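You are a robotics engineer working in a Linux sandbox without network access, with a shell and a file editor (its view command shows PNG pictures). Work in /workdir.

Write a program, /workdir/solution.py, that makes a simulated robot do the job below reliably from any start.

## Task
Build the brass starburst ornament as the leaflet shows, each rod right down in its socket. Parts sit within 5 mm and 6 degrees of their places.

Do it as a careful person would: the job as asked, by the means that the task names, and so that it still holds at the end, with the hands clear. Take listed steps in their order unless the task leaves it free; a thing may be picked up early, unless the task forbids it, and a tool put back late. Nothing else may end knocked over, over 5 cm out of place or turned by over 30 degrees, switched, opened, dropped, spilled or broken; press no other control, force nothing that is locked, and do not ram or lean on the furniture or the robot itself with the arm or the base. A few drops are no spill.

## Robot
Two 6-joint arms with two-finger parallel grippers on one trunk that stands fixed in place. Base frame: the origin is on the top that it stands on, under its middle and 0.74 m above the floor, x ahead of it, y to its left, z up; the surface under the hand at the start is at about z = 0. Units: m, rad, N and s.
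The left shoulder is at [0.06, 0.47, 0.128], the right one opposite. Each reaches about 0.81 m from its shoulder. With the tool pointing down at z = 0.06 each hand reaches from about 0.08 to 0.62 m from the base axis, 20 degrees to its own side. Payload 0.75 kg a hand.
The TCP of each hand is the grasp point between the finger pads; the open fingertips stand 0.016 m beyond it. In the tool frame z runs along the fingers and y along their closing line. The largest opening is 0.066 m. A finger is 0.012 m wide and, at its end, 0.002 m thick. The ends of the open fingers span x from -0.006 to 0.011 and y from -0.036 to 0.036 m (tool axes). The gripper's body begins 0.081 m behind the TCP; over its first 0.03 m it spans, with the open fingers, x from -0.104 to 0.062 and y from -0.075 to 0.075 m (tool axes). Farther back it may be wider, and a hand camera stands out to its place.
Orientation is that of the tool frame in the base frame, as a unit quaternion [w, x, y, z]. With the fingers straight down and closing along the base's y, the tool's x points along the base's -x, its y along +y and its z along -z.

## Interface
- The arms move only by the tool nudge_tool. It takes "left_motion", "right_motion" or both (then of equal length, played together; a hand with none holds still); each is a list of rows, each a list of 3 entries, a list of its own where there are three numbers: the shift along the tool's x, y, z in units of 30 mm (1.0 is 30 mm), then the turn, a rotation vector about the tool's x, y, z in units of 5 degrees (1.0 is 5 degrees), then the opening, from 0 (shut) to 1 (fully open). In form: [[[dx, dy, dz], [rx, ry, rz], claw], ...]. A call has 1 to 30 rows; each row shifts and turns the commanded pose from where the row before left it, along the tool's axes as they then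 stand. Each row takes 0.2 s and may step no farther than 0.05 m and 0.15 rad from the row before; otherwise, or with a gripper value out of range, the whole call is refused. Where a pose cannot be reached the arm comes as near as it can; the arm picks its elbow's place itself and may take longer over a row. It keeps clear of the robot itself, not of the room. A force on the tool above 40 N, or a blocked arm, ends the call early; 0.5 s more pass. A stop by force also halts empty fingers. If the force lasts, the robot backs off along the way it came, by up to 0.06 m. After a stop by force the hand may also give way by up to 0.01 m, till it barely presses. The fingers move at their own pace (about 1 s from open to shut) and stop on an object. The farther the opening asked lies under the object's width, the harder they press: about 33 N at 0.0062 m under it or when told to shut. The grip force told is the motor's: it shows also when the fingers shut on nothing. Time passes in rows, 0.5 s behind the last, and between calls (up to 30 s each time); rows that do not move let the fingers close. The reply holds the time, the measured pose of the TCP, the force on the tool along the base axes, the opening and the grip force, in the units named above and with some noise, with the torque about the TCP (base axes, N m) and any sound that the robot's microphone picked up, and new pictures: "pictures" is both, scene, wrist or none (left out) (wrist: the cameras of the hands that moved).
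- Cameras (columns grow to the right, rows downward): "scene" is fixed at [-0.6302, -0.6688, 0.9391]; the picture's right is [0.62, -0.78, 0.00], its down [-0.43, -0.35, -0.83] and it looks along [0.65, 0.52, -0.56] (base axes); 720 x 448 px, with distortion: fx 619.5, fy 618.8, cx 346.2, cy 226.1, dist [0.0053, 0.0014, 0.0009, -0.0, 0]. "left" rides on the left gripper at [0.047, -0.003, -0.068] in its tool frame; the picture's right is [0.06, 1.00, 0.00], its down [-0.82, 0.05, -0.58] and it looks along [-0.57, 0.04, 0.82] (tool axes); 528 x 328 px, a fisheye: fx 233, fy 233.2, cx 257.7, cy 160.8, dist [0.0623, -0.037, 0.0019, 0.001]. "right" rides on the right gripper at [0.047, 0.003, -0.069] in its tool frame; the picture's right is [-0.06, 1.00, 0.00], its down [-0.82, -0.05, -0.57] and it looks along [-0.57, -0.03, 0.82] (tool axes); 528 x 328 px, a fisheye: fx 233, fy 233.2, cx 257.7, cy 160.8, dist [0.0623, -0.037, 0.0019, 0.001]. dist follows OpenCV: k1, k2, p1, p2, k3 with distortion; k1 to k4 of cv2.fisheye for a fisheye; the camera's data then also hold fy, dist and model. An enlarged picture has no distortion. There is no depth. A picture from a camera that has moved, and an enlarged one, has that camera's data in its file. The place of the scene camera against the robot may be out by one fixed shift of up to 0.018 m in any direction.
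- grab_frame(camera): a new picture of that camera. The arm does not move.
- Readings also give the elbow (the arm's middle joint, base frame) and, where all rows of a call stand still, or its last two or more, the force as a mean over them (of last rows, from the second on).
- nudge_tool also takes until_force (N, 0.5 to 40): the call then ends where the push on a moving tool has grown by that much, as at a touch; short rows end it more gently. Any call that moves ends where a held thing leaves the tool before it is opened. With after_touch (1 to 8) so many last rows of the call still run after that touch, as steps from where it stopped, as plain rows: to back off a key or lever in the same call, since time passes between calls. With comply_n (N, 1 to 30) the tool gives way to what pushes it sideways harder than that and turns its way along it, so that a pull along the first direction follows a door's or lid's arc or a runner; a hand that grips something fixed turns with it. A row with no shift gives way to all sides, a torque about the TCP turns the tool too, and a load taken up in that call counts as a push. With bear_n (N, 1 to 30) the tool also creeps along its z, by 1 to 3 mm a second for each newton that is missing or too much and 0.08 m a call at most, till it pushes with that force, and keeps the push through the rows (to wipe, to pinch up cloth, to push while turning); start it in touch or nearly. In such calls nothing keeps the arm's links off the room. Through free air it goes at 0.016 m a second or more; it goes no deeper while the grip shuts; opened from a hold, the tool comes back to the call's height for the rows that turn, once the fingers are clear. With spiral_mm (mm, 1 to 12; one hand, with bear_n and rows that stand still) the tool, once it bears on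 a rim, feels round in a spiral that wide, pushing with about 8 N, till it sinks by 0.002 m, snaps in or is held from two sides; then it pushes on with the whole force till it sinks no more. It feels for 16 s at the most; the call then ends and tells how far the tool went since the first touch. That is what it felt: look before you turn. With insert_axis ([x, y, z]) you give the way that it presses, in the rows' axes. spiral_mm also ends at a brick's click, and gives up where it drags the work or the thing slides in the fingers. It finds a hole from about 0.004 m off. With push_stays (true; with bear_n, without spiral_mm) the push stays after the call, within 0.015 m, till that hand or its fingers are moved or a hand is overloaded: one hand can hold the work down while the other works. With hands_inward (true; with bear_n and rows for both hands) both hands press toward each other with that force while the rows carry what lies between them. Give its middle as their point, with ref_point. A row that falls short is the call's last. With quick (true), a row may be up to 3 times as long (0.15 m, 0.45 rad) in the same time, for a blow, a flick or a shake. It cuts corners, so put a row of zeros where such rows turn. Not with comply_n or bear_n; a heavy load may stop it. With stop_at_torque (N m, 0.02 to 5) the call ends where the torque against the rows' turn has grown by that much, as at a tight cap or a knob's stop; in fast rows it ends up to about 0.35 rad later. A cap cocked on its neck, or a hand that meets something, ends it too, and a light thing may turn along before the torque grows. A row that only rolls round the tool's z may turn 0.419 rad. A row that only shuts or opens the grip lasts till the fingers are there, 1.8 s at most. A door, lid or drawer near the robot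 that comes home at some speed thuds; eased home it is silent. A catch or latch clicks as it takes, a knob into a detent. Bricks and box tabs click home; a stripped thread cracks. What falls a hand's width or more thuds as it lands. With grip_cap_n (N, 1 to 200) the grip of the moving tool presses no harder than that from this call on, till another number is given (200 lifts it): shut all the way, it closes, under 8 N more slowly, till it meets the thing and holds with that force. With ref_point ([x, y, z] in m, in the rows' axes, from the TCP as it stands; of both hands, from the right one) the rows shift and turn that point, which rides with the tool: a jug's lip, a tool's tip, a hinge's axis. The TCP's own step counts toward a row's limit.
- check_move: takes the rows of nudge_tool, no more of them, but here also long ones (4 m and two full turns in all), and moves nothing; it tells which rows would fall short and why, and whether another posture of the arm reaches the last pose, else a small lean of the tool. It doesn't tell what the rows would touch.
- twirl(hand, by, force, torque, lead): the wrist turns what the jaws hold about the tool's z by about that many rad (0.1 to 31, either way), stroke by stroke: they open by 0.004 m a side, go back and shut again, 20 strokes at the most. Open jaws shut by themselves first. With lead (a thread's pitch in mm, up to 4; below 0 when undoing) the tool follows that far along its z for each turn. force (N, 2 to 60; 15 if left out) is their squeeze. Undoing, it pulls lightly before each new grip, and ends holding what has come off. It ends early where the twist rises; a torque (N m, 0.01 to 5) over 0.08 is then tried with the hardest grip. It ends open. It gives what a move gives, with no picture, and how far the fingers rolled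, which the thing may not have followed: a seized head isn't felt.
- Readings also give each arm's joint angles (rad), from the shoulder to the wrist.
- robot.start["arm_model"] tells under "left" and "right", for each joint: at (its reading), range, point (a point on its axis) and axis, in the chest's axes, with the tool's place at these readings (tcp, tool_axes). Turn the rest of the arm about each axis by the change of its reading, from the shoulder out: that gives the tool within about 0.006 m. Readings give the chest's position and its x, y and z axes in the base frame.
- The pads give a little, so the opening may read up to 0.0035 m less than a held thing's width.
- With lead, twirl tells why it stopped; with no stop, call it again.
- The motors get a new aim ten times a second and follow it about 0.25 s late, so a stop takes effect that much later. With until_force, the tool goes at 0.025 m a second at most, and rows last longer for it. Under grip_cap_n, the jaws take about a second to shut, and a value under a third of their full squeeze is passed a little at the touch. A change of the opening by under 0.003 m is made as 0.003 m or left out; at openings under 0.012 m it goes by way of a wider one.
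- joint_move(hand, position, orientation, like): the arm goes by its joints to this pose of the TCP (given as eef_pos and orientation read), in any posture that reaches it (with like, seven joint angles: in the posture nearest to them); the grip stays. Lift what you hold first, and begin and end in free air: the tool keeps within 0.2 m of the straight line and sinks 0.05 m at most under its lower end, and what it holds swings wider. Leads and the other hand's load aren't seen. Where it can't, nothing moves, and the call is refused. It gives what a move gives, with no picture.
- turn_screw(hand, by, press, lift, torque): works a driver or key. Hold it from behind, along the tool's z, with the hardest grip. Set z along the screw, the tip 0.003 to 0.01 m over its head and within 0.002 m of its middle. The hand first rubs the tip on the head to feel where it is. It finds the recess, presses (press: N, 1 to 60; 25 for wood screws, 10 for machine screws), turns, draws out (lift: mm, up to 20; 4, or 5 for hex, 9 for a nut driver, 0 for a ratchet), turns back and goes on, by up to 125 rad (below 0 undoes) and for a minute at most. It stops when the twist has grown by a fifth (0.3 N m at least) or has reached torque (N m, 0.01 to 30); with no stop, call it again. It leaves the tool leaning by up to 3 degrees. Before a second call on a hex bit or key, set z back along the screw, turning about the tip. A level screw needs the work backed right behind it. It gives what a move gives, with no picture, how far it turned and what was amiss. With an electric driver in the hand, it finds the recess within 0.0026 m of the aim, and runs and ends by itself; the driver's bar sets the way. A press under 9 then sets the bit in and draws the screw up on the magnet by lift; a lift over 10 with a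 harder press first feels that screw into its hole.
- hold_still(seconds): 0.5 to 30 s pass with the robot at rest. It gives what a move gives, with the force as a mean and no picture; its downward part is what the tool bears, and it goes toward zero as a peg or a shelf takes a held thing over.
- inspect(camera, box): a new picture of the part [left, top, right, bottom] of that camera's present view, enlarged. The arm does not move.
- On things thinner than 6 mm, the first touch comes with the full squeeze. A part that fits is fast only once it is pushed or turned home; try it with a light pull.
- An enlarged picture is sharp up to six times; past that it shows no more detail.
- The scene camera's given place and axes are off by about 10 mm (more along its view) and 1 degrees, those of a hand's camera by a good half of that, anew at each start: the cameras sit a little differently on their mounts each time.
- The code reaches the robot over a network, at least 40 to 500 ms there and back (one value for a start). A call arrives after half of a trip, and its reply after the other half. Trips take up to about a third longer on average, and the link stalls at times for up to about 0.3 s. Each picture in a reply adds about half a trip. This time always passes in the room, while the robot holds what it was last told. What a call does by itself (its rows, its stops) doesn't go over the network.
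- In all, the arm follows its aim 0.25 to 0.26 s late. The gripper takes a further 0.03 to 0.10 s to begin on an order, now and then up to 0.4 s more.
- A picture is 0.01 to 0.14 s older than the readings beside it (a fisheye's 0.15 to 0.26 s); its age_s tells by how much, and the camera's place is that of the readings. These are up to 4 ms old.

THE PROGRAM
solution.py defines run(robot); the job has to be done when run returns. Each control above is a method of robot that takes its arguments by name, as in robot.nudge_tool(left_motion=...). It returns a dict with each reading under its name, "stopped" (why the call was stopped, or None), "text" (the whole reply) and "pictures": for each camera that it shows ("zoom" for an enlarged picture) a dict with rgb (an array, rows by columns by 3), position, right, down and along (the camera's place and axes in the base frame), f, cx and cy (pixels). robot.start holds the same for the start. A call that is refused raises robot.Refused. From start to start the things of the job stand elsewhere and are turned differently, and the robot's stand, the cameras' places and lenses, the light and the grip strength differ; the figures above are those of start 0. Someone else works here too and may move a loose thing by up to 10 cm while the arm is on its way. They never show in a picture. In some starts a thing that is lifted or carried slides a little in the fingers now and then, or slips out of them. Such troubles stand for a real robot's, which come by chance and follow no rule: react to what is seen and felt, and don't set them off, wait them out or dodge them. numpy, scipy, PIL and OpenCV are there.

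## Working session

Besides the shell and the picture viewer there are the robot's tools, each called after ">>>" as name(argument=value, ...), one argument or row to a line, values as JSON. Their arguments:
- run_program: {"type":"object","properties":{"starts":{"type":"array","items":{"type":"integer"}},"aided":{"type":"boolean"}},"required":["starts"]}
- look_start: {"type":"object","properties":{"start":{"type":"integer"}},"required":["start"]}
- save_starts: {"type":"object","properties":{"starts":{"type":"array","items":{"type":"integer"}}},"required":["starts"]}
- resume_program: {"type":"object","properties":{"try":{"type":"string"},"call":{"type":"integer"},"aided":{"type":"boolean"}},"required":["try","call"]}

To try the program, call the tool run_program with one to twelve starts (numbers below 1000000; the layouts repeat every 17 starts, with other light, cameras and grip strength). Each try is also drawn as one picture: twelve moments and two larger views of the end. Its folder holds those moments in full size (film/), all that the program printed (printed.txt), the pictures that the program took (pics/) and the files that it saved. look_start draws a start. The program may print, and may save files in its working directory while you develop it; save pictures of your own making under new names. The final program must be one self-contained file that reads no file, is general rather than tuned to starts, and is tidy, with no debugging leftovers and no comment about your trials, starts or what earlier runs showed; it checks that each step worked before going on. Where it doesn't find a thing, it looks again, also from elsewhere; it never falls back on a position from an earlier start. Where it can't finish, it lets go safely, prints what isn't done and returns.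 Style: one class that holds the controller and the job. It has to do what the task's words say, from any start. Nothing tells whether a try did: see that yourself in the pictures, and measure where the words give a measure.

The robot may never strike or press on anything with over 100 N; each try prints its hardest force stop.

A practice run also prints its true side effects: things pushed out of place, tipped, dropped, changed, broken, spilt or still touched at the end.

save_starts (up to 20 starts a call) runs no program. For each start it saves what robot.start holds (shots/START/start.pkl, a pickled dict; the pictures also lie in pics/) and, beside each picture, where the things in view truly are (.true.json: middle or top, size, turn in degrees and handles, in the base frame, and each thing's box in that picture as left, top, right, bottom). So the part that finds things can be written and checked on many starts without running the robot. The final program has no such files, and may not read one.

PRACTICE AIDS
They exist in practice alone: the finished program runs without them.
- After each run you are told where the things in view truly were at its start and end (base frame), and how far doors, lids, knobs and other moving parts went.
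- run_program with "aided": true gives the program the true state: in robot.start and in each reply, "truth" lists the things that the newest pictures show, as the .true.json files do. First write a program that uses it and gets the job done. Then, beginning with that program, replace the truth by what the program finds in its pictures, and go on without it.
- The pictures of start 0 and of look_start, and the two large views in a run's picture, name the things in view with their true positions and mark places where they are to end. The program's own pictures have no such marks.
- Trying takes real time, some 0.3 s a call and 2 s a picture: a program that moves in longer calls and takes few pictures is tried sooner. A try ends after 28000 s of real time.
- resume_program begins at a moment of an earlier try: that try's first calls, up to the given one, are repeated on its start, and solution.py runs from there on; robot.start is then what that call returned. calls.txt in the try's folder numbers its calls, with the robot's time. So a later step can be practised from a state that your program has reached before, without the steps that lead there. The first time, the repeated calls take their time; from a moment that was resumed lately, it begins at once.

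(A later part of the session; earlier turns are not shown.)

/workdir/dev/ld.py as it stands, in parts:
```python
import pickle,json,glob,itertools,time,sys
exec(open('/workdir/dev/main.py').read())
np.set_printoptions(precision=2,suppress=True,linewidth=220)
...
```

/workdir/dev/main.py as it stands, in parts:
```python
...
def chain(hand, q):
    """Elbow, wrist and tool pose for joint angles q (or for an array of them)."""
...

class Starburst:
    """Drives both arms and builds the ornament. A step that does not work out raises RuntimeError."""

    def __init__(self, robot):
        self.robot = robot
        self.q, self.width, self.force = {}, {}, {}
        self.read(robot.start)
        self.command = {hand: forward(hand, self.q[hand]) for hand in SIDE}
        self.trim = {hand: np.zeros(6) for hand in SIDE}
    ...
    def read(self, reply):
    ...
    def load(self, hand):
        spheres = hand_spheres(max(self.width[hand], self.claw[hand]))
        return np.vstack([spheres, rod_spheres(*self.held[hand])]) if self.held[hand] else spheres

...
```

>>> run_program(
  starts=[2041,112,3,7,12,15],
)

```text
start 2041: the program ran to its end; ended at 1621 s after 863 calls; force stops 0; side effects: none; picture: runs/026_start2041/film.png
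truly, at the start (base frame, m): starburst stand middle [0.227, 0.057, 0.076], turned -147.0 degrees; long gold-tipped rod middle [0.394, 0.351, 0.083], turned -99.0 degrees; black-tipped rod middle [0.343, 0.415, 0.071], turned -99.0 degrees; black-tipped rod middle [0.326, 0.305, 0.071], turned -99.0 degrees; black-tipped rod middle [0.377, 0.24, 0.071], turned -99.0 degrees; black-tipped rod middle [0.314, -0.282, 0.071], turned -105.0 degrees; black-tipped rod middle [0.387, -0.244, 0.071], turned -105.0 degrees; black-tipped rod middle [0.357, -0.352, 0.071], turned -105.0 degrees; short white-tipped rod middle [0.335, 0.36, 0.058], turned -99.0 degrees; short white-tipped rod middle [0.403, 0.406, 0.058], turned -99.0 degrees; short white-tipped rod middle [0.385, 0.295, 0.058], turned -99.0 degrees; short white-tipped rod middle [0.329, -0.228, 0.058], turned -105.0 degrees; short white-tipped rod middle [0.285, -0.39, 0.058], turned -105.0 degrees; short white-tipped rod middle [0.372, -0.298, 0.058], turned -105.0 degrees; oak rod block middle [0.36, 0.328, 0.02], turned -99.0 degrees; oak rod block middle [0.336, -0.317, 0.02], turned -105.0 degrees
truly, at the end (base frame, m): starburst stand middle [0.227, 0.057, 0.076], turned -147.0 degrees; long gold-tipped rod middle [0.228, 0.056, 0.204], turned -141.0 degrees; black-tipped rod middle [0.261, 0.079, 0.182], turned -161.0 degrees; black-tipped rod middle [0.191, 0.075, 0.182], turned 83.0 degrees; black-tipped rod middle [0.225, 0.097, 0.182], turned 175.0 degrees; black-tipped rod middle [0.229, 0.017, 0.182], turned -78.0 degrees; black-tipped rod middle [0.194, 0.035, 0.182], turned -71.0 degrees; black-tipped rod middle [0.263, 0.038, 0.182], turned -110.0 degrees; short white-tipped rod middle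 [0.195, 0.107, 0.149], turned -91.0 degrees; short white-tipped rod middle [0.254, 0.11, 0.149], turned -97.0 degrees; short white-tipped rod middle [0.287, 0.06, 0.149], turned -63.0 degrees; short white-tipped rod middle [0.26, 0.007, 0.149], turned -127.0 degrees; short white-tipped rod middle [0.168, 0.054, 0.149], turned 27.0 degrees; short white-tipped rod middle [0.2, 0.004, 0.149], turned -2.0 degrees; oak rod block middle [0.336, -0.317, 0.02], turned -105.0 degrees; oak rod block middle [0.36, 0.328, 0.02], turned -99.0 degrees
Setback: the rod slipped out of the fingers
Setback: the rod slipped out of the fingers
Setback: a fallen rod had to be moved into the open first
Setback: the rod slipped out of the fingers
Setback: the rod slipped out of the fingers
Setback: a fallen rod had to be moved into the open first
Done: all 13 rods are set.
real 1776 cpu 205

start 112: the program ran to its end; ended at 2683 s after 1209 calls; force stops 2, the hardest at 46 N; side effects: none; picture: runs/026_start112/film.png
truly, at the start (base frame, m): starburst stand middle [0.257, 0.084, 0.076], turned 76.0 degrees; long gold-tipped rod middle [0.396, 0.367, 0.083], turned -88.0 degrees; black-tipped rod middle [0.334, 0.421, 0.071], turned -88.0 degrees; black-tipped rod middle [0.338, 0.309, 0.071], turned -88.0 degrees; black-tipped rod middle [0.4, 0.255, 0.071], turned -88.0 degrees; black-tipped rod middle [0.32, -0.29, 0.071], turned -102.0 degrees; black-tipped rod middle [0.39, -0.248, 0.071], turned -102.0 degrees; black-tipped rod middle [0.367, -0.357, 0.071], turned -102.0 degrees; short white-tipped rod middle [0.336, 0.365, 0.058], turned -88.0 degrees; short white-tipped rod middle [0.394, 0.423, 0.058], turned -88.0 degrees; short white-tipped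 rod middle [0.398, 0.311, 0.058], turned -88.0 degrees; short white-tipped rod middle [0.332, -0.235, 0.058], turned -102.0 degrees; short white-tipped rod middle [0.297, -0.4, 0.058], turned -102.0 degrees; short white-tipped rod middle [0.379, -0.302, 0.058], turned -102.0 degrees; oak rod block middle [0.367, 0.338, 0.02], turned -88.0 degrees; oak rod block middle [0.344, -0.324, 0.02], turned -102.0 degrees
truly, at the end (base frame, m): starburst stand middle [0.276, 0.026, 0.076], turned 105.0 degrees; long gold-tipped rod middle [0.278, 0.024, 0.204], turned -66.0 degrees; black-tipped rod middle [0.238, 0.037, 0.182], turned -6.0 degrees; black-tipped rod middle [0.304, 0.055, 0.182], turned -25.0 degrees; black-tipped rod middle [0.265, 0.065, 0.182], turned 98.0 degrees; black-tipped rod middle [0.248, -0.002, 0.182], turned -38.0 degrees; black-tipped rod middle [0.288, -0.012, 0.182], turned -49.0 degrees; black-tipped rod middle [0.316, 0.017, 0.182], turned -84.0 degrees; short white-tipped rod middle [0.234, 0.068, 0.149], turned 98.0 degrees; short white-tipped rod middle [-0.049, 0.329, 0.003], turned -82.0 degrees; short white-tipped rod middle [0.398, 0.311, 0.058], turned -88.0 degrees; short white-tipped rod middle [0.334, 0.042, 0.149], turned 119.0 degrees; short white-tipped rod middle [0.261, -0.031, 0.149], turned 24.0 degrees; short white-tipped rod middle [0.319, -0.015, 0.149], turned -109.0 degrees; oak rod block middle [0.344, -0.324, 0.02], turned -102.0 degrees; oak rod block middle [0.367, 0.338, 0.02], turned -88.0 degrees
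Setback: the rod slipped out of the fingers
Setback: the rod slipped out of the fingers
Setback: a fallen rod had to be moved into the open first
Setback: the rod slipped out of the fingers
Setback: the rod slipped out of the fingers
Setback: stopped in row 23 (left hand): the held thing left the tool; the commanded pose is now the measured one
Setback: the fingers missed the rod
Setback: stopped in row 16 (left hand): the arm was blocked (forearm on something outside); the commanded pose is now the measured one
Setback: the fingers missed the rod
Setback: the ornament is not where it was
Setback: the fingers would not come to rest over the rod
Setback: the ornament is not where it was
Setback: stopped in row 4 (left hand): the arm was blocked (forearm on something outside); the commanded pose is now the measured one
Setback: the fingers missed the rod
Setback: stopped in row 6 (left hand): the force on the tool passed its limit at 46 N (the readings are from after the stop); the commanded pose is now the measured one
Setback: the fingers missed the rod
Setback: stopped in row 2 (left hand): the arm was blocked (upper arm on something outside); the commanded pose is now the measured one
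Setback: the fingers missed the rod
Setback: stopped in row 8 (left hand): the force on the tool passed its limit at 44 N (the readings are from after the stop); the commanded pose is now the measured one
Setback: the fingers missed the rod
Not done: 2 white-tipped rod(s) not set.
real 2701 cpu 340

start 3: the program ran to its end; ended at 1618 s after 878 calls; force stops 0; side effects: none; picture: runs/026_start3/film.png
truly, at the start (base frame, m): starburst stand middle [0.266, -0.022, 0.076], turned -132.0 degrees; long gold-tipped rod middle [0.32, 0.359, 0.083], turned -81.0 degrees; black-tipped rod middle [0.252, 0.404, 0.071], turned -81.0 degrees; black-tipped rod middle [0.27, 0.294, 0.071], turned -81.0 degrees; black-tipped rod middle [0.338, 0.248, 0.071], turned -81.0 degrees; black-tipped rod middle [0.274, -0.291, 0.071], turned -84.0 degrees; black-tipped rod middle [0.327, -0.229, 0.071], turned -84.0 degrees; black-tipped rod middle [0.34, -0.34, 0.071], turned -84.0 degrees; short white-tipped rod middle [0.261, 0.349, 0.058], turned -81.0 degrees; short white-tipped rod middle [0.311, 0.414, 0.058], turned -81.0 degrees; short white-tipped rod middle [0.329, 0.303, 0.058], turned -81.0 degrees; short white-tipped rod middle [0.268, -0.235, 0.058], turned -84.0 degrees; short white-tipped rod middle [0.286, -0.402, 0.058], turned -84.0 degrees; short white-tipped rod middle [0.334, -0.284, 0.058], turned -84.0 degrees; oak rod block middle [0.307, -0.316, 0.02], turned -84.0 degrees; oak rod block middle [0.295, 0.326, 0.02], turned -81.0 degrees
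truly, at the end (base frame, m): starburst stand middle [0.266, -0.022, 0.076], turned -132.0 degrees; long gold-tipped rod middle [0.266, -0.023, 0.204], turned 85.0 degrees; black-tipped rod middle [0.293, 0.008, 0.182], turned -67.0 degrees; black-tipped rod middle [0.254, 0.016, 0.182], turned -86.0 degrees; black-tipped rod middle [0.227, -0.013, 0.182], turned -152.0 degrees; black-tipped rod middle [0.279, -0.06, 0.182], turned -76.0 degrees; black-tipped rod middle [0.24, -0.052, 0.182], turned 180.0 degrees; black-tipped rod middle [0.306, -0.03, 0.182], turned -109.0 degrees; short white-tipped rod middle [0.323, -0.004, 0.149], turned -49.0 degrees; short white-tipped rod middle [0.222, 0.018, 0.149], turned -163.0 degrees; short white-tipped rod middle [0.279, 0.036, 0.149], turned -91.0 degrees; short white-tipped rod middle [0.31, -0.062, 0.149], turned 52.0 degrees; short white-tipped rod middle [0.254, -0.08, 0.149], turned -81.0 degrees; short white-tipped rod middle [0.21, -0.041, 0.149], turned -36.0 degrees; oak rod block middle [0.295, 0.326, 0.02], turned -81.0 degrees; oak rod block middle [0.307, -0.316, 0.02], turned -84.0 degrees
Setback: the rod slipped out of the fingers
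Setback: a fallen rod had to be moved into the open first
Setback: the rod slipped out of the fingers
Setback: a fallen rod had to be moved into the open first
Setback: the rod slipped out of the fingers
Setback: the rod slipped out of the fingers
Done: all 13 rods are set.
real 1758 cpu 236

start 7: the program ran to its end; ended at 2583 s after 1198 calls; force stops 0; side effects: none; picture: runs/026_start7/film.png
truly, at the start (base frame, m): starburst stand middle [0.163, -0.003, 0.076], turned -44.0 degrees; long gold-tipped rod middle [0.348, 0.365, 0.083], turned -93.0 degrees; black-tipped rod middle [0.291, 0.424, 0.071], turned -93.0 degrees; black-tipped rod middle [0.285, 0.312, 0.071], turned -93.0 degrees; black-tipped rod middle [0.342, 0.253, 0.071], turned -93.0 degrees; black-tipped rod middle [0.248, -0.278, 0.071], turned -91.0 degrees; black-tipped rod middle [0.309, -0.223, 0.071], turned -91.0 degrees; black-tipped rod middle [0.308, -0.335, 0.071], turned -91.0 degrees; short white-tipped rod middle [0.288, 0.368, 0.058], turned -93.0 degrees; short white-tipped rod middle [0.351, 0.42, 0.058], turned -93.0 degrees; short white-tipped rod middle [0.345, 0.309, 0.058], turned -93.0 degrees; short white-tipped rod middle [0.249, -0.222, 0.058], turned -91.0 degrees; short white-tipped rod middle [0.247, -0.39, 0.058], turned -91.0 degrees; short white-tipped rod middle [0.308, -0.279, 0.058], turned -91.0 degrees; oak rod block middle [0.278, -0.306, 0.02], turned -91.0 degrees; oak rod block middle [0.316, 0.338, 0.02], turned -93.0 degrees
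truly, at the end (base frame, m): starburst stand middle [0.163, -0.003, 0.076], turned -44.0 degrees; long gold-tipped rod middle [0.161, -0.005, 0.204], turned -109.0 degrees; black-tipped rod middle [0.202, 0.007, 0.182], turned -155.0 degrees; black-tipped rod middle [0.172, 0.036, 0.182], turned 127.0 degrees; black-tipped rod middle [0.134, 0.025, 0.182], turned -131.0 degrees; black-tipped rod middle [0.191, -0.031, 0.182], turned 177.0 degrees; black-tipped rod middle [0.153, -0.042, 0.182], turned -87.0 degrees; black-tipped rod middle [0.124, -0.015, 0.182], turned -81.0 degrees; short white-tipped rod middle [0.105, 0.011, 0.149], turned 139.0 degrees; short white-tipped rod middle [0.204, 0.039, 0.149], turned -147.0 degrees; short white-tipped rod middle [0.147, 0.054, 0.149], turned 39.0 degrees; short white-tipped rod middle [0.122, -0.046, 0.149], turned -26.0 degrees; short white-tipped rod middle [0.221, -0.017, 0.149], turned -70.0 degrees; short white-tipped rod middle [0.18, -0.06, 0.149], turned -6.0 degrees; oak rod block middle [0.278, -0.306, 0.02], turned -90.0 degrees; oak rod block middle [0.316, 0.338, 0.02], turned -93.0 degrees
Setback: stopped in row 10 (left hand): the held thing left the tool; the commanded pose is now the measured one
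Setback: the rod slipped out of the fingers
Setback: the rod slipped out of the fingers
Setback: a fallen rod had to be moved into the open first
Setback: the rod slipped out of the fingers
Setback: the rod slipped out of the fingers
Setback: stopped in row 9 (left hand): the held thing left the tool; the commanded pose is now the measured one
Setback: stopped in row 9 (left hand): the held thing left the tool; the commanded pose is now the measured one
Done: all 13 rods are set.
real 2736 cpu 284

start 12: the program ran to its end; ended at 1519 s after 881 calls; force stops 0; side effects: none; picture: runs/026_start12/film.png
truly, at the start (base frame, m): starburst stand middle [0.279, 0.096, 0.076], turned -98.0 degrees; long gold-tipped rod middle [0.317, 0.355, 0.083], turned -96.0 degrees; black-tipped rod middle [0.263, 0.417, 0.071], turned -96.0 degrees; black-tipped rod middle [0.251, 0.305, 0.071], turned -96.0 degrees; black-tipped rod middle [0.305, 0.243, 0.071], turned -96.0 degrees; black-tipped rod middle [0.29, -0.278, 0.071], turned -96.0 degrees; black-tipped rod middle [0.355, -0.228, 0.071], turned -96.0 degrees; black-tipped rod middle [0.344, -0.34, 0.071], turned -96.0 degrees; short white-tipped rod middle [0.257, 0.361, 0.058], turned -96.0 degrees; short white-tipped rod middle [0.323, 0.41, 0.058], turned -96.0 degrees; short white-tipped rod middle [0.311, 0.299, 0.058], turned -96.0 degrees; short white-tipped rod middle [0.295, -0.222, 0.058], turned -96.0 degrees; short white-tipped rod middle [0.278, -0.389, 0.058], turned -96.0 degrees; short white-tipped rod middle [0.349, -0.284, 0.058], turned -96.0 degrees; oak rod block middle [0.284, 0.33, 0.02], turned -96.0 degrees; oak rod block middle [0.317, -0.309, 0.02], turned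 -96.0 degrees
truly, at the end (base frame, m): starburst stand middle [0.279, 0.096, 0.076], turned -98.0 degrees; long gold-tipped rod middle [0.278, 0.098, 0.204], turned -89.0 degrees; black-tipped rod middle [0.317, 0.112, 0.182], turned -48.0 degrees; black-tipped rod middle [0.248, 0.121, 0.182], turned 167.0 degrees; black-tipped rod middle [0.285, 0.136, 0.182], turned -115.0 degrees; black-tipped rod middle [0.273, 0.057, 0.182], turned -58.0 degrees; black-tipped rod middle [0.242, 0.082, 0.182], turned 176.0 degrees; black-tipped rod middle [0.311, 0.071, 0.182], turned -95.0 degrees; short white-tipped rod middle [0.257, 0.151, 0.149], turned -163.0 degrees; short white-tipped rod middle [0.221, 0.104, 0.149], turned 153.0 degrees; short white-tipped rod middle [0.316, 0.143, 0.149], turned -107.0 degrees; short white-tipped rod middle [0.338, 0.087, 0.149], turned 86.0 degrees; short white-tipped rod middle [0.302, 0.041, 0.149], turned 87.0 degrees; short white-tipped rod middle [0.243, 0.049, 0.149], turned 6.0 degrees; oak rod block middle [0.284, 0.33, 0.02], turned -96.0 degrees; oak rod block middle [0.317, -0.308, 0.02], turned -96.0 degrees
Setback: the rod slipped out of the fingers
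Setback: the rod slipped out of the fingers
Setback: the rod slipped out of the fingers
Setback: the rod slipped out of the fingers
Done: all 13 rods are set.
real 1681 cpu 223

start 15: the program ran to its end; ended at 2358 s after 1127 calls; force stops 0; side effects: none; picture: runs/026_start15/film.png
truly, at the start (base frame, m): starburst stand middle [0.302, 0.04, 0.076], turned 140.0 degrees; long gold-tipped rod middle [0.385, 0.321, 0.083], turned -91.0 degrees; black-tipped rod middle [0.326, 0.378, 0.071], turned -91.0 degrees; black-tipped rod middle [0.323, 0.266, 0.071], turned -91.0 degrees; black-tipped rod middle [0.382, 0.209, 0.071], turned -91.0 degrees; black-tipped rod middle [0.336, -0.348, 0.071], turned -96.0 degrees; black-tipped rod middle [0.401, -0.298, 0.071], turned -96.0 degrees; black-tipped rod middle [0.389, -0.41, 0.071], turned -96.0 degrees; short white-tipped rod middle [0.325, 0.322, 0.058], turned -91.0 degrees; short white-tipped rod middle [0.386, 0.377, 0.058], turned -91.0 degrees; short white-tipped rod middle [0.383, 0.265, 0.058], turned -91.0 degrees; short white-tipped rod middle [0.342, -0.292, 0.058], turned -96.0 degrees; short white-tipped rod middle [0.324, -0.459, 0.058], turned -96.0 degrees; short white-tipped rod middle [0.395, -0.354, 0.058], turned -96.0 degrees; oak rod block middle [0.354, 0.294, 0.02], turned -91.0 degrees; oak rod block middle [0.363, -0.379, 0.02], turned -96.0 degrees
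truly, at the end (base frame, m): starburst stand middle [0.302, 0.04, 0.076], turned 140.0 degrees; long gold-tipped rod middle [0.302, 0.04, 0.204], turned -130.0 degrees; black-tipped rod middle [0.309, 0.08, 0.182], turned -157.0 degrees; black-tipped rod middle [0.271, 0.066, 0.182], turned -103.0 degrees; black-tipped rod middle [0.339, 0.055, 0.182], turned -76.0 degrees; black-tipped rod middle [0.295, 0.001, 0.182], turned 3.0 degrees; black-tipped rod middle [0.264, 0.027, 0.182], turned -91.0 degrees; black-tipped rod middle [0.333, 0.015, 0.182], turned -80.0 degrees; short white-tipped rod middle [0.34, 0.086, 0.149], turned -76.0 degrees; short white-tipped rod middle [0.243, 0.051, 0.149], turned 132.0 degrees; short white-tipped rod middle [0.282, 0.096, 0.149], turned -57.0 degrees; short white-tipped rod middle [0.36, 0.029, 0.149], turned -46.0 degrees; short white-tipped rod middle [0.322, -0.016, 0.149], turned -119.0 degrees; short white-tipped rod middle [0.263, -0.005, 0.149], turned -17.0 degrees; oak rod block middle [0.354, 0.293, 0.02], turned -91.0 degrees; oak rod block middle [0.363, -0.379, 0.02], turned -96.0 degrees
Setback: the rod slipped out of the fingers
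Setback: the rod slipped out of the fingers
Setback: the rod slipped out of the fingers
Setback: the rod slipped out of the fingers
Setback: the fingers missed the rod
Setback: the rod is not where it was
Setback: stopped in row 5 (left hand): the held thing left the tool; the commanded pose is now the measured one
Setback: stopped in row 10 (left hand): the held thing left the tool; the commanded pose is now the measured one
Setback: a fallen rod had to be moved into the open first
Setback: stopped in row 6 (left hand): the held thing left the tool; the commanded pose is now the measured one
Done: all 13 rods are set.
real 2406 cpu 335
```

View /workdir/runs/026_start112/film.png

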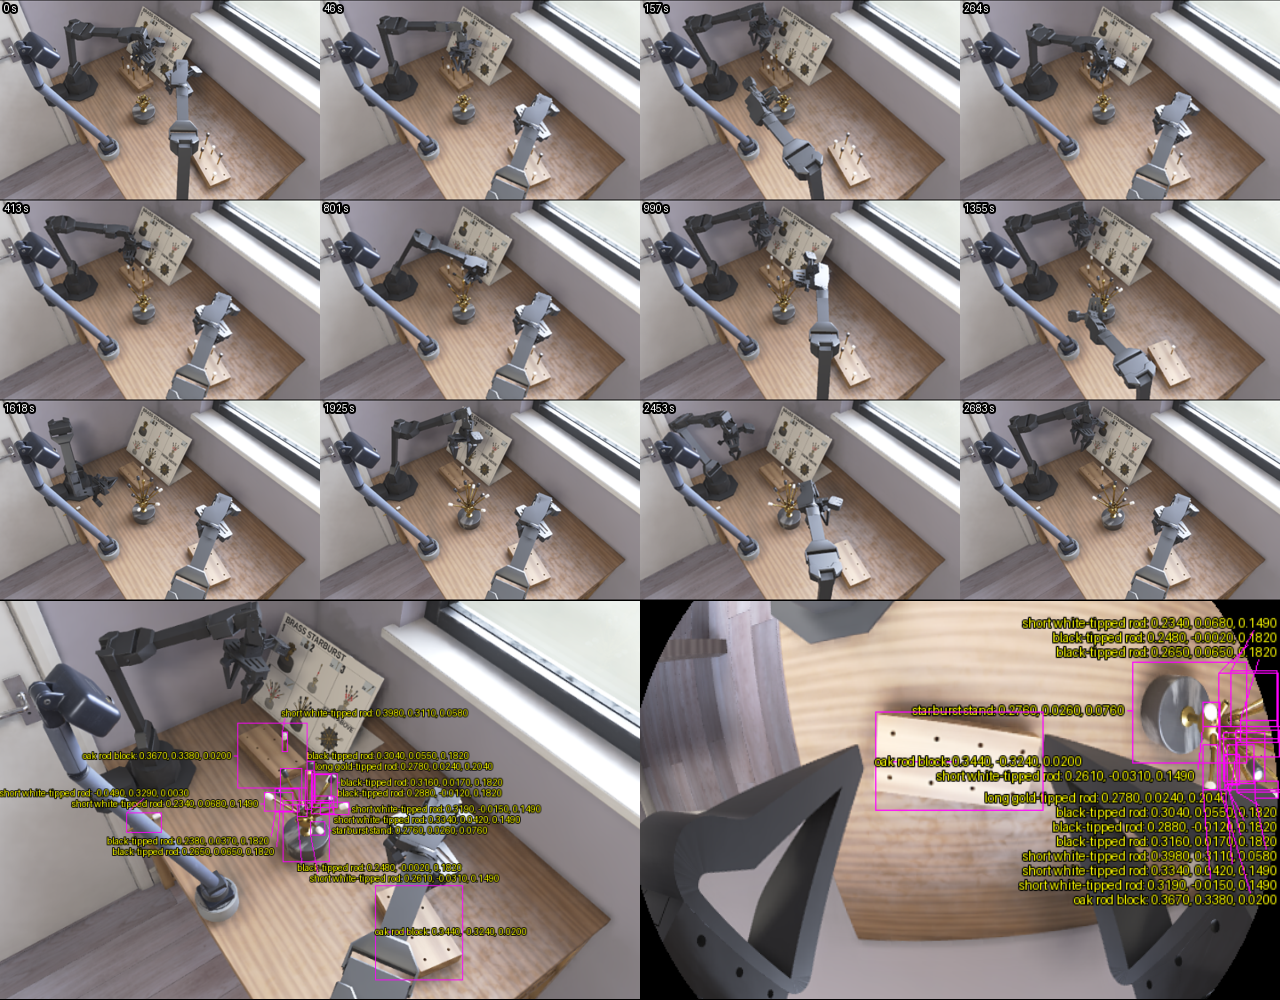

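```bash
cd /workdir; cp dev/clean_023.py solution.py; grep -n "DROP\|PICK\|STOPPED\|TROUBLE\|SOUND\|LOST\|LAY\|REVIEW\|lying\|width" runs/026_start112/notes.txt | cut -c1-210 | tail -75
```

```text
442:1474  width 0.0133 [-0.3 -0.3  1.3]
458:1510  PICK left white left [0.39 0.43 0.11] 0.0 0.0146 0.2 0.0857 0.043 285 0
466:1527  width 0.0137 [-0.2 -0.1 -1.1]
470:1535  DROP 11 [0.37 0.37 0.25]
471:1536  SOUND ['heard: thud']
472:1538  TROUBLE the rod slipped out of the fingers
473:1539 #223 LOST [0.35 0.36 0.2 ] 0.0
480:1559  REVIEW [0, 1, 2, 3, 4, 5, 6, 8, 10, 11, 12] [] [[-1.0, 1.0], [-2.0, 0.0, -3.0], [-1.0, -0.0], [-2.0, -4.0, -1.0], [-1.0, -3.0], [-2.0, 2.0], [-1.0, -0.0, -1.0], [], [1.0, 0.0, 0.0], [], [-1.0, 0.0, 1.
483:1577 #232 lying 0.65 [335.78 324.15  46.26 388.55 392.9   26.  ]
485:1583 #234 lying 0.83 [336.01 323.78  47.3  391.49 393.17  41.93]
486:1583  PICK left white table [0.33 0.32 0.05] -56.0 0.0146 15.92 0.0802 0.0004 0 0.0002
494:1599  width 0.0137 [ 0.  -1.8  4.6]
498:1616  SOUND ['heard: thud, thud, thud']
499:1616  STOPPED stopped in row 23 (left hand): the held thing left the tool; the commanded pose is now the measured one
500:1616  TROUBLE stopped in row 23 (left hand): the held thing left the tool; the commanded pose is now the measured one
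501:1618 #238 LOST [0.23 0.25 0.14] 0.0
510:1648  REVIEW [0, 1, 2, 3, 4, 5, 6, 8, 10, 11, 12] [] [[1.0, 1.0, -1.0], [-0.0, -0.0, -4.0], [-2.0, 1.0, -0.0, 1.0], [1.0, -2.0, 0.0], [0.0, 0.0, -2.0, -0.0], [-1.0, -0.0, -1.0, -0.0], [0.0, -3.0, -1.0], [],
523:1709 #259 lying 0.77 [ -9.79 328.73   7.47 -96.95 335.98  -8.98]
525:1723 #261 lying 0.77 [ -9.33 329.21   5.81 -96.13 336.41 -12.48]
526:1723  PICK left white table [0.   0.33 0.01] 118.0 0.0058 1.33 0.0271 0.0203 180 0.001
534:1753  width 0.0 [-0.6  0.5  0.7]
535:1755  TROUBLE the fingers missed the rod
542:1780  REVIEW [0, 1, 2, 3, 4, 5, 6, 8, 10, 11, 12] [] [[-1.0, 1.0, -2.0], [-1.0, -3.0, -1.0], [-2.0, 2.0, -0.0], [-2.0, -2.0, 0.0], [-4.0, -0.0, 0.0], [-2.0, -1.0, 6.0], [-1.0, -1.0, -1.0], [], [1.0, 3.0, -0
545:1793 #272 lying 0
547:1805 #274 lying 0
549:1826  STOPPED stopped in row 16 (left hand): the arm was blocked (forearm on something outside); the commanded pose is now the measured one
550:1826  TROUBLE stopped in row 16 (left hand): the arm was blocked (forearm on something outside); the commanded pose is now the measured one
553:1848 #278 lying 0.77 [ -9.09 331.8    3.21 -94.09 345.4  -19.42]
555:1855 #280 lying 0.87 [ -9.49 329.94   5.41 -97.3  336.27  -7.65]
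556:1855  PICK left white table [0.   0.33 0.01] -118.0 0.0058 1.24 0.0385 0.0164 0 0.0006
564:1886  width 0.0 [0.5 0.6 1.3]
565:1889  TROUBLE the fingers missed the rod
571:1922  TROUBLE the ornament is not where it was
584:1980  REVIEW [0, 1, 2, 3, 4, 5, 6, 7, 9, 11, 12] [] [[-0.0, 0.0, 0.0, -1.0, -2.0], [-1.0, -1.0, -2.0, 0.0, -0.0], [1.0, -2.0, -0.0], [0.0, -2.0, -3.0, -2.0], [-1.0, -1.0], [2.0, 2.0, -2.0], [1.0, -3.0, -0.0
587:2002 #301 lying 0.77 [ -9.46 330.28   6.54 -97.27 335.96  -6.84]
589:2011 #303 lying 0.93 [ -9.49 330.31   6.44 -97.32 335.95  -6.81]
590:2011  PICK left white table [0.   0.33 0.01] -118.0 0.0058 1.2 0.0388 0.0167 0 0.0006
593:2047  TROUBLE the fingers would not come to rest over the rod
599:2077  TROUBLE the ornament is not where it was
601:2092  STOPPED stopped in row 4 (left hand): the arm was blocked (forearm on something outside); the commanded pose is now the measured one
602:2092  TROUBLE stopped in row 4 (left hand): the arm was blocked (forearm on something outside); the commanded pose is now the measured one
611:2123  REVIEW [0, 1, 2, 3, 4, 5, 6, 7, 9, 11, 12] [] [[-3.0, -2.0, -2.0], [-2.0, -1.0, 0.0], [-1.0, -1.0], [-1.0, -2.0], [-4.0, -1.0, -1.0], [-1.0, -2.0], [-5.0, -3.0], [-1.0, -0.0, -0.0], [], [-1.0, -0.0], 
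614:2150 #319 lying 0.79 [ -9.47 329.35   6.35 -97.29 334.95  -6.97]
616:2162 #321 lying 0.82 [ -9.48 329.4    6.28 -96.46 335.76 -11.48]
617:2162  PICK left white table [0.   0.33 0.01] -118.0 0.0058 1.25 0.0387 0.0163 0 0.0006
625:2194  width 0.0 [ 0.9  0.7 -0.2]
626:2197  TROUBLE the fingers missed the rod
630:2227  STOPPED stopped in row 6 (left hand): the force on the tool passed its limit at 46 N (the readings are from after the stop); the commanded pose is now the measured one
631:2227  TROUBLE stopped in row 6 (left hand): the force on the tool passed its limit at 46 N (the readings are from after the stop); the commanded pose is now the measured one
642:2265  REVIEW [0, 1, 2, 3, 4, 5, 6, 7, 9, 11, 12] [] [[-1.0, -0.0, -1.0, -4.0, -0.0], [-0.0, -2.0, -3.0, -2.0], [2.0, -1.0, -1.0], [-2.0, -1.0, -1.0, 0.0, -2.0], [-0.0, -1.0, -2.0], [2.0, -0.0, -0.0, -2.0], 
645:2280 #339 lying 0.64 [ -4.8  331.39   1.48 -88.01 340.1  -28.86]
647:2286 #341 lying 0.68 [ -9.27 329.98   5.16 -97.16 335.68  -7.69]
649:2297 #343 lying 0.84 [ -9.28 329.96   5.2  -97.21 335.49  -7.4 ]
650:2297  PICK left white table [0.   0.33 0.01] -118.0 0.0058 1.18 0.0389 0.0169 0 0.0006
658:2339  width 0.0 [-0.9 -0.7  0.4]
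659:2341  TROUBLE the fingers missed the rod
668:2371  REVIEW [0, 1, 2, 3, 4, 5, 6, 7, 9, 11, 12] [] [[1.0, -1.0, 5.0, -0.0], [-0.0, -3.0, 2.0, 2.0], [-1.0, 13.0, 2.0], [-3.0, -1.0, 0.0, -0.0], [2.0, -0.0, -0.0, -1.0], [-1.0, 0.0, 1.0, -0.0], [-0.0, -0.0,
672:2388 #357 lying 0
674:2392 #359 lying 0
691:2477  STOPPED stopped in row 2 (left hand): the arm was blocked (upper arm on something outside); the commanded pose is now the measured one
692:2477  TROUBLE stopped in row 2 (left hand): the arm was blocked (upper arm on something outside); the commanded pose is now the measured one
695:2488 #376 lying 0.26 [ 15.34 343.14 -16.36 -71.54 332.16  -0.48]
697:2496 #378 lying 0.66 [-10.08 329.67   6.79 -97.67 335.69  -7.8 ]
699:2510 #380 lying 0.86 [ -9.05 331.15   2.12 -96.92 336.78 -10.88]
700:2510  PICK left white table [0.   0.33 0.01] -118.0 0.0058 1.31 0.0385 0.0159 0 0.0006
708:2548  width 0.0 [0.5 0.  0.3]
709:2549  TROUBLE the fingers missed the rod
720:2591  REVIEW [0, 1, 2, 3, 4, 5, 6, 7, 9, 11, 12] [] [[0.0, -1.0, 1.0, 3.0, 2.0], [-0.0, -3.0, 2.0, -1.0, 1.0], [-1.0, 3.0, 12.0, 7.0], [5.0, -2.0, -0.0, -0.0, -0.0], [3.0, -0.0, -0.0, 1.0, -1.0], [1.0, -0.0
722:2612  STOPPED stopped in row 8 (left hand): the force on the tool passed its limit at 44 N (the readings are from after the stop); the commanded pose is now the measured one
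723:2612  TROUBLE stopped in row 8 (left hand): the force on the tool passed its limit at 44 N (the readings are from after the stop); the commanded pose is now the measured one
726:2630 #396 lying 0.74 [-10.29 328.54   8.   -97.5  336.47  -7.9 ]
728:2636 #398 lying 0.93 [ -9.32 329.76   5.98 -97.15 335.92  -6.99]
729:2636  PICK left white table [0.   0.33 0.01] -118.0 0.0058 1.23 0.0386 0.0165 0 0.0006
737:2668  width 0.0 [ 0.1 -0.3  2. ]
738:2670  TROUBLE the fingers missed the rod
```

```bash
cd /workdir/dev; sed -n '/^def shoulder/,/^def rod_solid/p' main.py; sed -n '/    def obstacles/,/    def travel/p' main.py
```

```text
def shoulder(hand):
    return np.array([0.06, 0.47 * SIDE[hand], 0.128])


def chain(hand, q):
    """Elbow, wrist and tool pose for joint angles q (or for an array of them)."""
    q, s = np.asarray(q, float), -SIDE[hand]
    waist = spin(2, s * q[..., 0])
    elbow = shoulder(hand) + UPPER_ARM * (waist @ spin(1, q[..., 1] + ELBOW_SET))[..., 2]
    fore = waist @ spin(1, q[..., 1] + q[..., 2])
    wrist = elbow + FOREARM * fore[..., 2]
    T = np.zeros(q.shape[:-1] + (4, 4))
    T[..., :3, :3] = fore @ spin(2, s * q[..., 3]) @ spin(1, q[..., 4]) @ spin(2, s * q[..., 5])
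    T[..., :3, 3], T[..., 3, 3] = wrist + HAND * T[..., :3, 2], 1
    return elbow, wrist, T


def forward(hand, q):
    return chain(hand, q)[2]


def backward(hand, T):
    """Joint angles (elbow up, wrist not flipped) for tool poses, and the wrist's distance from the shoulder."""
    s = -SIDE[hand]
    w = T[..., :3, 3] - HAND * T[..., :3, 2] - shoulder(hand)
    span = np.linalg.norm(w, axis=-1)
    bend = np.arccos(np.clip((span ** 2 - UPPER_ARM ** 2 - FOREARM ** 2) / (2 * UPPER_ARM * FOREARM), -1, 1))
    heading = np.arctan2(w[..., 1], w[..., 0])
    upper = np.arccos(w[..., 2] / span) - np.arctan2(FOREARM * np.sin(bend), UPPER_ARM + FOREARM * np.cos(bend))
    R = np.swapaxes(spin(2, heading) @ spin(1, upper + bend), -1, -2) @ T[..., :3, :3]
    return np.stack([s * heading, upper - ELBOW_SET, bend + ELBOW_SET, s * np.arctan2(R[..., 1, 2], R[..., 0, 2]),
                     np.arccos(np.clip(R[..., 2, 2], -1, 1)), s * np.arctan2(R[..., 2, 1], -R[..., 2, 0])], -1), span


# The robot's mast as capsules; the gripper's body and one finger as spheres (centre in the tool frame, radius).
MAST = np.r_[capsule([0, 0, 0], [0, 0, 0.06], 0.052), capsule([0.005, 0, 0.08], [-0.18, 0, 0.59], 0.024),
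             capsule([-0.16, 0, 0.66], [-0.08, 0, 0.68], 0.09)]
BODY = np.array([[x, y, -0.101, 0.022] for x in (-0.025, 0.01, 0.043) for y in (-0.056, -0.028, 0, 0.028, 0.056)]
                + [[x, y, z, 0.024] for x in (-0.055, -0.088) for y in (-0.012, 0.012) for z in (-0.104, -0.135)]
                + [[0.047, 0, -0.072, 0.016], [0, 0, -0.135, 0.04], [0, 0, -0.17, 0.04], [0, 0, -0.205, 0.045]])
FINGER = np.array([[0.004, 0.002, 0.011, 0.007], [0.003, 0.004, 0.0, 0.01], [0.003, 0.007, -0.015, 0.014],
                   [0.003, 0.012, -0.035, 0.019], [0.003, 0.018, -0.058, 0.025]])


def hand_spheres(width):
    return np.vstack([BODY] + [(FINGER + [0, width / 2, 0, 0]) * [1, s, 1, 1] for s in (1, -1)])


def finger_corners(side, width):
    """In the tool frame: along the inner lower edge to the tip, across it, and back along the outer upper edge."""
    return np.array([[-0.0099, 0.0028, -0.0142], [0.0007, -0.0001, 0.0158], [0.0106, -0.0001, 0.016],
                     [0.0106, 0.0015, 0.016], [0.0155, 0.0129, -0.009]]) * [1, side, 1] + [0, side * width / 2, 0]


# The stand and the rods

AXES = np.array([spin(2, np.radians(azimuth)) @ spin(1, np.radians(tilt)) @ UP
                 for sockets in RINGS.values() for tilt, azimuth in sockets])
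STAND_SOLID = np.vstack([cylinder(np.zeros(3), a, MOUTH, TUBE_R) for a in AXES]
                        + [cylinder(UP * BASE_TOP, UP, -BASE_TOP, STEM_R),
                           cylinder(-UP * BALL_Z, UP, BALL_Z + BASE_TOP - BASE_FILLET, BASE_R - 0.0005)])


def rod_solid(T, kind, pad=0.0):
    def obstacles(self, hand, ignore=None, arms=True):
        parts = [MAST] + [capsule(shoulder(h) - 0.1 * UP, shoulder(h), 0.1) for h in SIDE]
        if arms:
            elbow, wrist, T = chain(OTHER[hand], self.q[OTHER[hand]])
            parts += [capsule(elbow, wrist, 0.05), capsule(wrist, apply(T, -0.06 * UP), 0.06)]
            parts += [capsule(apply(T, p), apply(T, -0.11 * UP), 0.045)
                      for p in ([0, 0.06, -0.08], [0, -0.06, -0.08], [-0.08, 0, -0.12], [0, 0, -0.02])]
        if self.stand_known:
            S = self.stand()
            parts += [capsule(S[:3, 3], apply(S, a * (MOUTH - TUBE_R)), TUBE_R + 0.001) for a in AXES]
            parts += [capsule(S[:3, 3], S[:3, 3] - 0.05 * UP, BALL_R)]
            parts += [capsule(apply(S, 0.036 * u - 0.08 * UP), apply(S, -0.036 * u - 0.08 * UP), 0.03)
                      for u in ring(UP, 12)[:6]]
            parts += [rod_capsules(S @ seated(i), KINDS[i]) for i in self.filled]
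        parts += [rod_capsules(rod.pose, rod.kind) for rod in self.stock if rod is not ignore]
        return np.vstack(parts)

    def clearance(self, hand, q, spheres, obstacles, low=False):
        """Smallest gap to the surroundings for each posture; when low, the fingers may come down to the table."""
        offsets, shift, _ = self.errors(hand)
        elbow, wrist, _ = chain(hand, q + offsets)
        T = self.tool(hand, q)
        t = np.linspace(0, 0.85, 6)[:, None]
        centres = np.concatenate([spheres[:, :3] @ np.swapaxes(T[..., :3, :3], -1, -2) + T[..., None, :3, 3],
                                  elbow[..., None, :] * (1 - t) + wrist[..., None, :] * t + shift], -2)
        radii = np.r_[spheres[:, 3], [0.04] * 6]
        gap = np.minimum(centres - ROOM_LOW, ROOM_HIGH - centres).min(-1) - radii
        gap[..., :len(spheres)] += 0.03 * (low & (spheres[:, 2] > -0.06))
        for place, half in self.boxes.values():
            gap = np.minimum(gap, box_gaps(centres, radii, place, half))
        return np.minimum(gap, gaps(centres, radii, obstacles)).min(-1)

    def take_turn(self, hand):
        """Clears the way for this hand by parking the other."""
        if hand != self.working:
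            self.travel(self.working, self.home(self.working))
            self.working = hand

    def load(self, hand):
        spheres = hand_spheres(max(self.width[hand], self.claw[hand]))
        return np.vstack([spheres, rod_spheres(*self.held[hand])]) if self.held[hand] else spheres

    def travel(self, hand, T):
```

```bash
cd /workdir/dev; cat > st.py <<'E'
import sys,glob,pickle,numpy as np
src=open('main.py').read(); exec(src[:src.index('class Starburst')])
np.set_printoptions(precision=3,suppress=True,linewidth=220)
M=pickle.load(open('/workdir/runs/026_start112/moves.pkl','rb'))
for t in (1826,2092,2227,2477,2612):
    i=[k for k,m in enumerate(M) if m[0]>t+.5][0]
    m=M[i]; e,w,T=chain(m[1],m[2]); p=[x for x in M[:i] if x[1]=='left'][-1]
    print(t,m[1],m[8],'q',m[2],'elbow',e,'wrist',w,'tcp',T[:3,3],'z',T[:3,2],'x',T[:3,0]); e,w,T=chain('left',p[4]); print('    from',p[4],e,w,T[:3,3])
print()
for m in M:
    if 1880<m[0]<1935:
        e,w,T=chain(m[1],m[4]); print(round(m[0]),m[1],m[8],len(m[3]),'elbow',e,'wrist',w,'tcp',T[:3,3],m[5])
E=np.array([chain(m[1],m[4])[0] for m in M if m[1]=='left' and m[0]<1700]); print('elbow range before',E.min(0),E.max(0))
E
python3 st.py; sed -n 564,584p ../runs/026_start112/notes.txt | cut -c1-200; python3 - <<'E'
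import glob,pickle,numpy as np
src=open('/workdir/dev/main.py').read(); exec(src[:src.index('class Starburst')])
np.set_printoptions(precision=3,suppress=True,linewidth=220)
for f in sorted(glob.glob('/workdir/runs/02[0-6]*/moves.pkl')+glob.glob('/workdir/runs/019*/moves.pkl')):
    M=pickle.load(open(f,'rb'))
    A=np.vstack([m[3] for m in M if m[1]=='left']); e,w,T=chain('left',A)
    B=np.vstack([m[3] for m in M if m[1]=='right']); e2,w2,T2=chain('right',B)
    print(f.split('/')[-2],'L elbow ymax',e[:,1].max().round(3),'xmin',e[:,0].min().round(3),'wrist ymax',w[:,1].max().round(3),'xmin',w[:,0].min().round(3),'| R elbow ymin',e2[:,1].min().round(3),'xmin',e2[:,0].min().round(3))
E
```

```text
1826 left dropping q [ 1.299  1.021  1.177 -2.599  0.958 -2.71 ] elbow [0.137 0.194 0.234] wrist [ 0.202 -0.04   0.058] tcp [ 0.331 -0.186  0.104] z [ 0.643 -0.731  0.23 ] x [-0.48  -0.618 -0.623]
    from [ 1.269  0.438  1.659 -1.229  1.436 -3.053] [0.114 0.297 0.374] [0.191 0.049 0.224] [0.366 0.114 0.153]
2092 left dropping q [ 1.206  0.297  1.761  1.03   1.543 -0.653] elbow [0.112 0.335 0.397] wrist [0.206 0.087 0.257] tcp [0.031 0.066 0.163] z [-0.878 -0.103 -0.468] x [-0.064  0.993 -0.098]
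    from [ 1.342  0.208  1.66   0.998  1.664 -2.908] [0.087 0.353 0.409] [0.152 0.074 0.321] [-0.022  0.084  0.224]
2227 left dropping q [ 1.838  0.101  2.229 -0.056  1.119 -2.072] elbow [0.036 0.384 0.421] wrist [-0.021  0.174  0.214] tcp [0.004 0.229 0.024] z [ 0.128  0.277 -0.952] x [ 0.703 -0.702 -0.11 ]
    from [ 1.766  0.178  2.04  -0.11   1.213 -1.99 ] [0.038 0.36  0.413] [-0.008  0.126  0.232] [0.023 0.177 0.041]
2477 left dropping q [ 1.126 -0.583  1.785 -0.042  1.903  0.855] elbow [0.01  0.574 0.411] wrist [0.131 0.322 0.52 ] tcp [0.141 0.318 0.32 ] z [ 0.052 -0.016 -0.999] x [-0.966  0.253 -0.054]
    from [ 1.115 -0.574  1.768 -0.03   1.906  0.843] [0.01  0.571 0.412] [0.133 0.321 0.523] [0.142 0.316 0.323]
2612 left dropping q [ 0.948  0.532  0.942  0.904  1.295 -2.599] elbow [0.179 0.305 0.356] wrist [0.353 0.062 0.385] tcp [ 0.269 -0.079  0.272] z [-0.422 -0.708 -0.566] x [ 0.902 -0.393 -0.181]
    from [ 0.461  0.236  1.948  1.018  0.3   -1.421] [0.175 0.413 0.406] [0.395 0.304 0.233] [0.496 0.197 0.098]

1885 left dropping 20 elbow [0.023 0.448 0.431] wrist [-0.155  0.342  0.214] tcp [-0.056  0.334  0.041] [0.6 0.2 0.3]
1886 left pick 3 elbow [0.023 0.448 0.431] wrist [-0.155  0.342  0.214] tcp [-0.056  0.334  0.04 ] [0.5 0.6 1.3]
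1889 left dropping 8 elbow [0.035 0.457 0.433] wrist [-0.179  0.345  0.255] tcp [-0.081  0.336  0.08 ] [ 2.7  0.9 -0.5]
1898 left dropping 29 elbow [0.052 0.415 0.429] wrist [0.01  0.123 0.486] tcp [0.128 0.122 0.324] [ 0.7 -0.7  0.9]
1906 left dropping 29 elbow [0.171 0.413 0.407] wrist [0.434 0.279 0.462] tcp [0.356 0.189 0.302] [-3.8  1.9 -2.2]
1911 left dropping 16 elbow [0.146 0.351 0.396] wrist [0.295 0.145 0.555] tcp [0.286 0.095 0.362] [ 0.2 -0.1 -2.2]
1916 left dropping 14 elbow [0.089 0.301 0.381] wrist [0.132 0.048 0.538] tcp [0.202 0.048 0.35 ] [ 1.  -2.5  1.4]
1922 left dropping 20 elbow [0.158 0.388 0.406] wrist [0.369 0.21  0.522] tcp [0.308 0.163 0.338] [ 4.1 -2.2  1.7]
1931 left dropping 16 elbow [0.101 0.449 0.43 ] wrist [0.367 0.317 0.474] tcp [0.291 0.312 0.289] [ 2.4 -2.2  0.9]
1935 right dropping 15 elbow [ 0.095 -0.417  0.427] wrist [ 0.258 -0.174  0.495] tcp [ 0.261 -0.083  0.317] [-1.5 -2.4 -3. ]
elbow range before [-0.068  0.261  0.352] [0.231 0.49  0.434]
1886  width 0.0 [0.5 0.6 1.3]
1889  TROUBLE the fingers missed the rod
1898 #283 stand left 0.25 [-18.31  -9.56  17.6 ] [ 0.33 -0.21 -4.74]
1906 #284 stand left 0.18 [  2.03 -26.37  -5.1 ] [-2.49 -1.24 -0.73]
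1911 #285 stand left 0.21 [  8.84 -12.52 -27.73] [-2.89  0.    3.28]
1916 #286 stand left 0.19 [  8.3  -18.6  -29.69] [-1.06 -0.29 -4.9 ]
1922 #287 stand left 0.19 [ -2.16 -16.62   9.93] [-3.12  2.1   6.37]
1922  TROUBLE the ornament is not where it was
1925  candidate [0.26 0.05 0.1 ]
1935 #288 first 0.71
1938 #289 stand right 0.74 [-0.54  0.41  0.53] [-0.07  0.04  0.23]
1938 #290 socket 7 0.77 1.94 -0.23
1945 #291 stand right 0.73 [ 0.55  0.31 -0.47] [ 0.32  0.31 -0.2 ]
1945 #292 socket 7 0.84 2.55 0.46
1956 #293 stand right 0.71 [ 0.46 -0.48  2.28] [-0.31  0.45  0.32]
1956 #294 socket 7 0.7 2.01 -0.36
1972 #295 stand right 0.67 [-0.46  0.3   0.67] [-0.29  0.01 -0.15]
1972 #296 socket 7 0.4 1.42 1.02
1980 #297 stand right 0.7 [-0.52 -0.78  0.03] [ 0.22 -0.13 -0.04]
1980 #298 socket 7 0.38 2.05 21.32
1980  REVIEW [0, 1, 2, 3, 4, 5, 6, 7, 9, 11, 12] [] [[-0.0, 0.0, 0.0, -1.0, -2.0], [-1.0, -1.0, -2.0, 0.0, -0.0], [1.0, -2.0, -0.0], [0.0, -2.0, -3.0, -2.0], [-1.0, -1.0], [2.0, 2.0, -2.0], [1.0, -3.0
019_start0 L elbow ymax 0.522 xmin -0.013 wrist ymax 0.438 xmin -0.202 | R elbow ymin -0.487 xmin -0.012
019_start11 L elbow ymax 0.504 xmin -0.047 wrist ymax 0.452 xmin -0.168 | R elbow ymin -0.557 xmin -0.027
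019_start12 L elbow ymax 0.494 xmin -0.033 wrist ymax 0.477 xmin -0.103 | R elbow ymin -0.539 xmin -0.085
019_start3 L elbow ymax 0.492 xmin -0.111 wrist ymax 0.475 xmin -0.003 | R elbow ymin -0.585 xmin -0.092
019_start4 L elbow ymax 0.503 xmin -0.055 wrist ymax 0.491 xmin -0.03 | R elbow ymin -0.574 xmin -0.017
019_start6 L elbow ymax 0.494 xmin -0.029 wrist ymax 0.445 xmin -0.113 | R elbow ymin -0.59 xmin -0.032
019_start8 L elbow ymax 0.507 xmin 0.031 wrist ymax 0.428 xmin -0.045 | R elbow ymin -0.473 xmin 0.048
019_start9 L elbow ymax 0.493 xmin -0.006 wrist ymax 0.443 xmin -0.064 | R elbow ymin -0.561 xmin -0.008
020_start1 L elbow ymax 0.491 xmin 0.025 wrist ymax 0.462 xmin -0.131 | R elbow ymin -0.563 xmin -0.089
020_start11 L elbow ymax 0.5 xmin -0.052 wrist ymax 0.463 xmin -0.151 | R elbow ymin -0.551 xmin -0.004
020_start2 L elbow ymax 0.498 xmin -0.054 wrist ymax 0.44 xmin -0.122 | R elbow ymin -0.529 xmin -0.024
020_start5 L elbow ymax 0.492 xmin 0.026 wrist ymax 0.441 xmin -0.01 | R elbow ymin -0.549 xmin -0.039
020_start7 L elbow ymax 0.496 xmin -0.02 wrist ymax 0.447 xmin -0.081 | R elbow ymin -0.526 xmin -0.057
020_start8 L elbow ymax 0.497 xmin -0.027 wrist ymax 0.472 xmin -0.1 | R elbow ymin -0.605 xmin -0.082
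025_start112 L elbow ymax 0.493 xmin 0.011 wrist ymax 0.398 xmin 0.015 | R elbow ymin -0.473 xmin 0.053
025_start2041 L elbow ymax 0.491 xmin 0.018 wrist ymax 0.419 xmin -0.079 | R elbow ymin -0.548 xmin -0.09
026_start112 L elbow ymax 0.562 xmin -0.071 wrist ymax 0.48 xmin -0.218 | R elbow ymin -0.512 xmin 0.011
026_start12 L elbow ymax 0.493 xmin -0.042 wrist ymax 0.468 xmin -0.07 | R elbow ymin -0.513 xmin -0.019
026_start15 L elbow ymax 0.502 xmin -0.066 wrist ymax 0.466 xmin -0.205 | R elbow ymin -0.572 xmin -0.059
026_start2041 L elbow ymax 0.491 xmin -0.001 wrist ymax 0.474 xmin -0.131 | R elbow ymin -0.579 xmin -0.089
026_start3 L elbow ymax 0.492 xmin -0.073 wrist ymax 0.485 xmin -0.165 | R elbow ymin -0.589 xmin -0.037
026_start7 L elbow ymax 0.515 xmin -0.023 wrist ymax 0.479 xmin -0.084 | R elbow ymin -0.57 xmin -0.055
```

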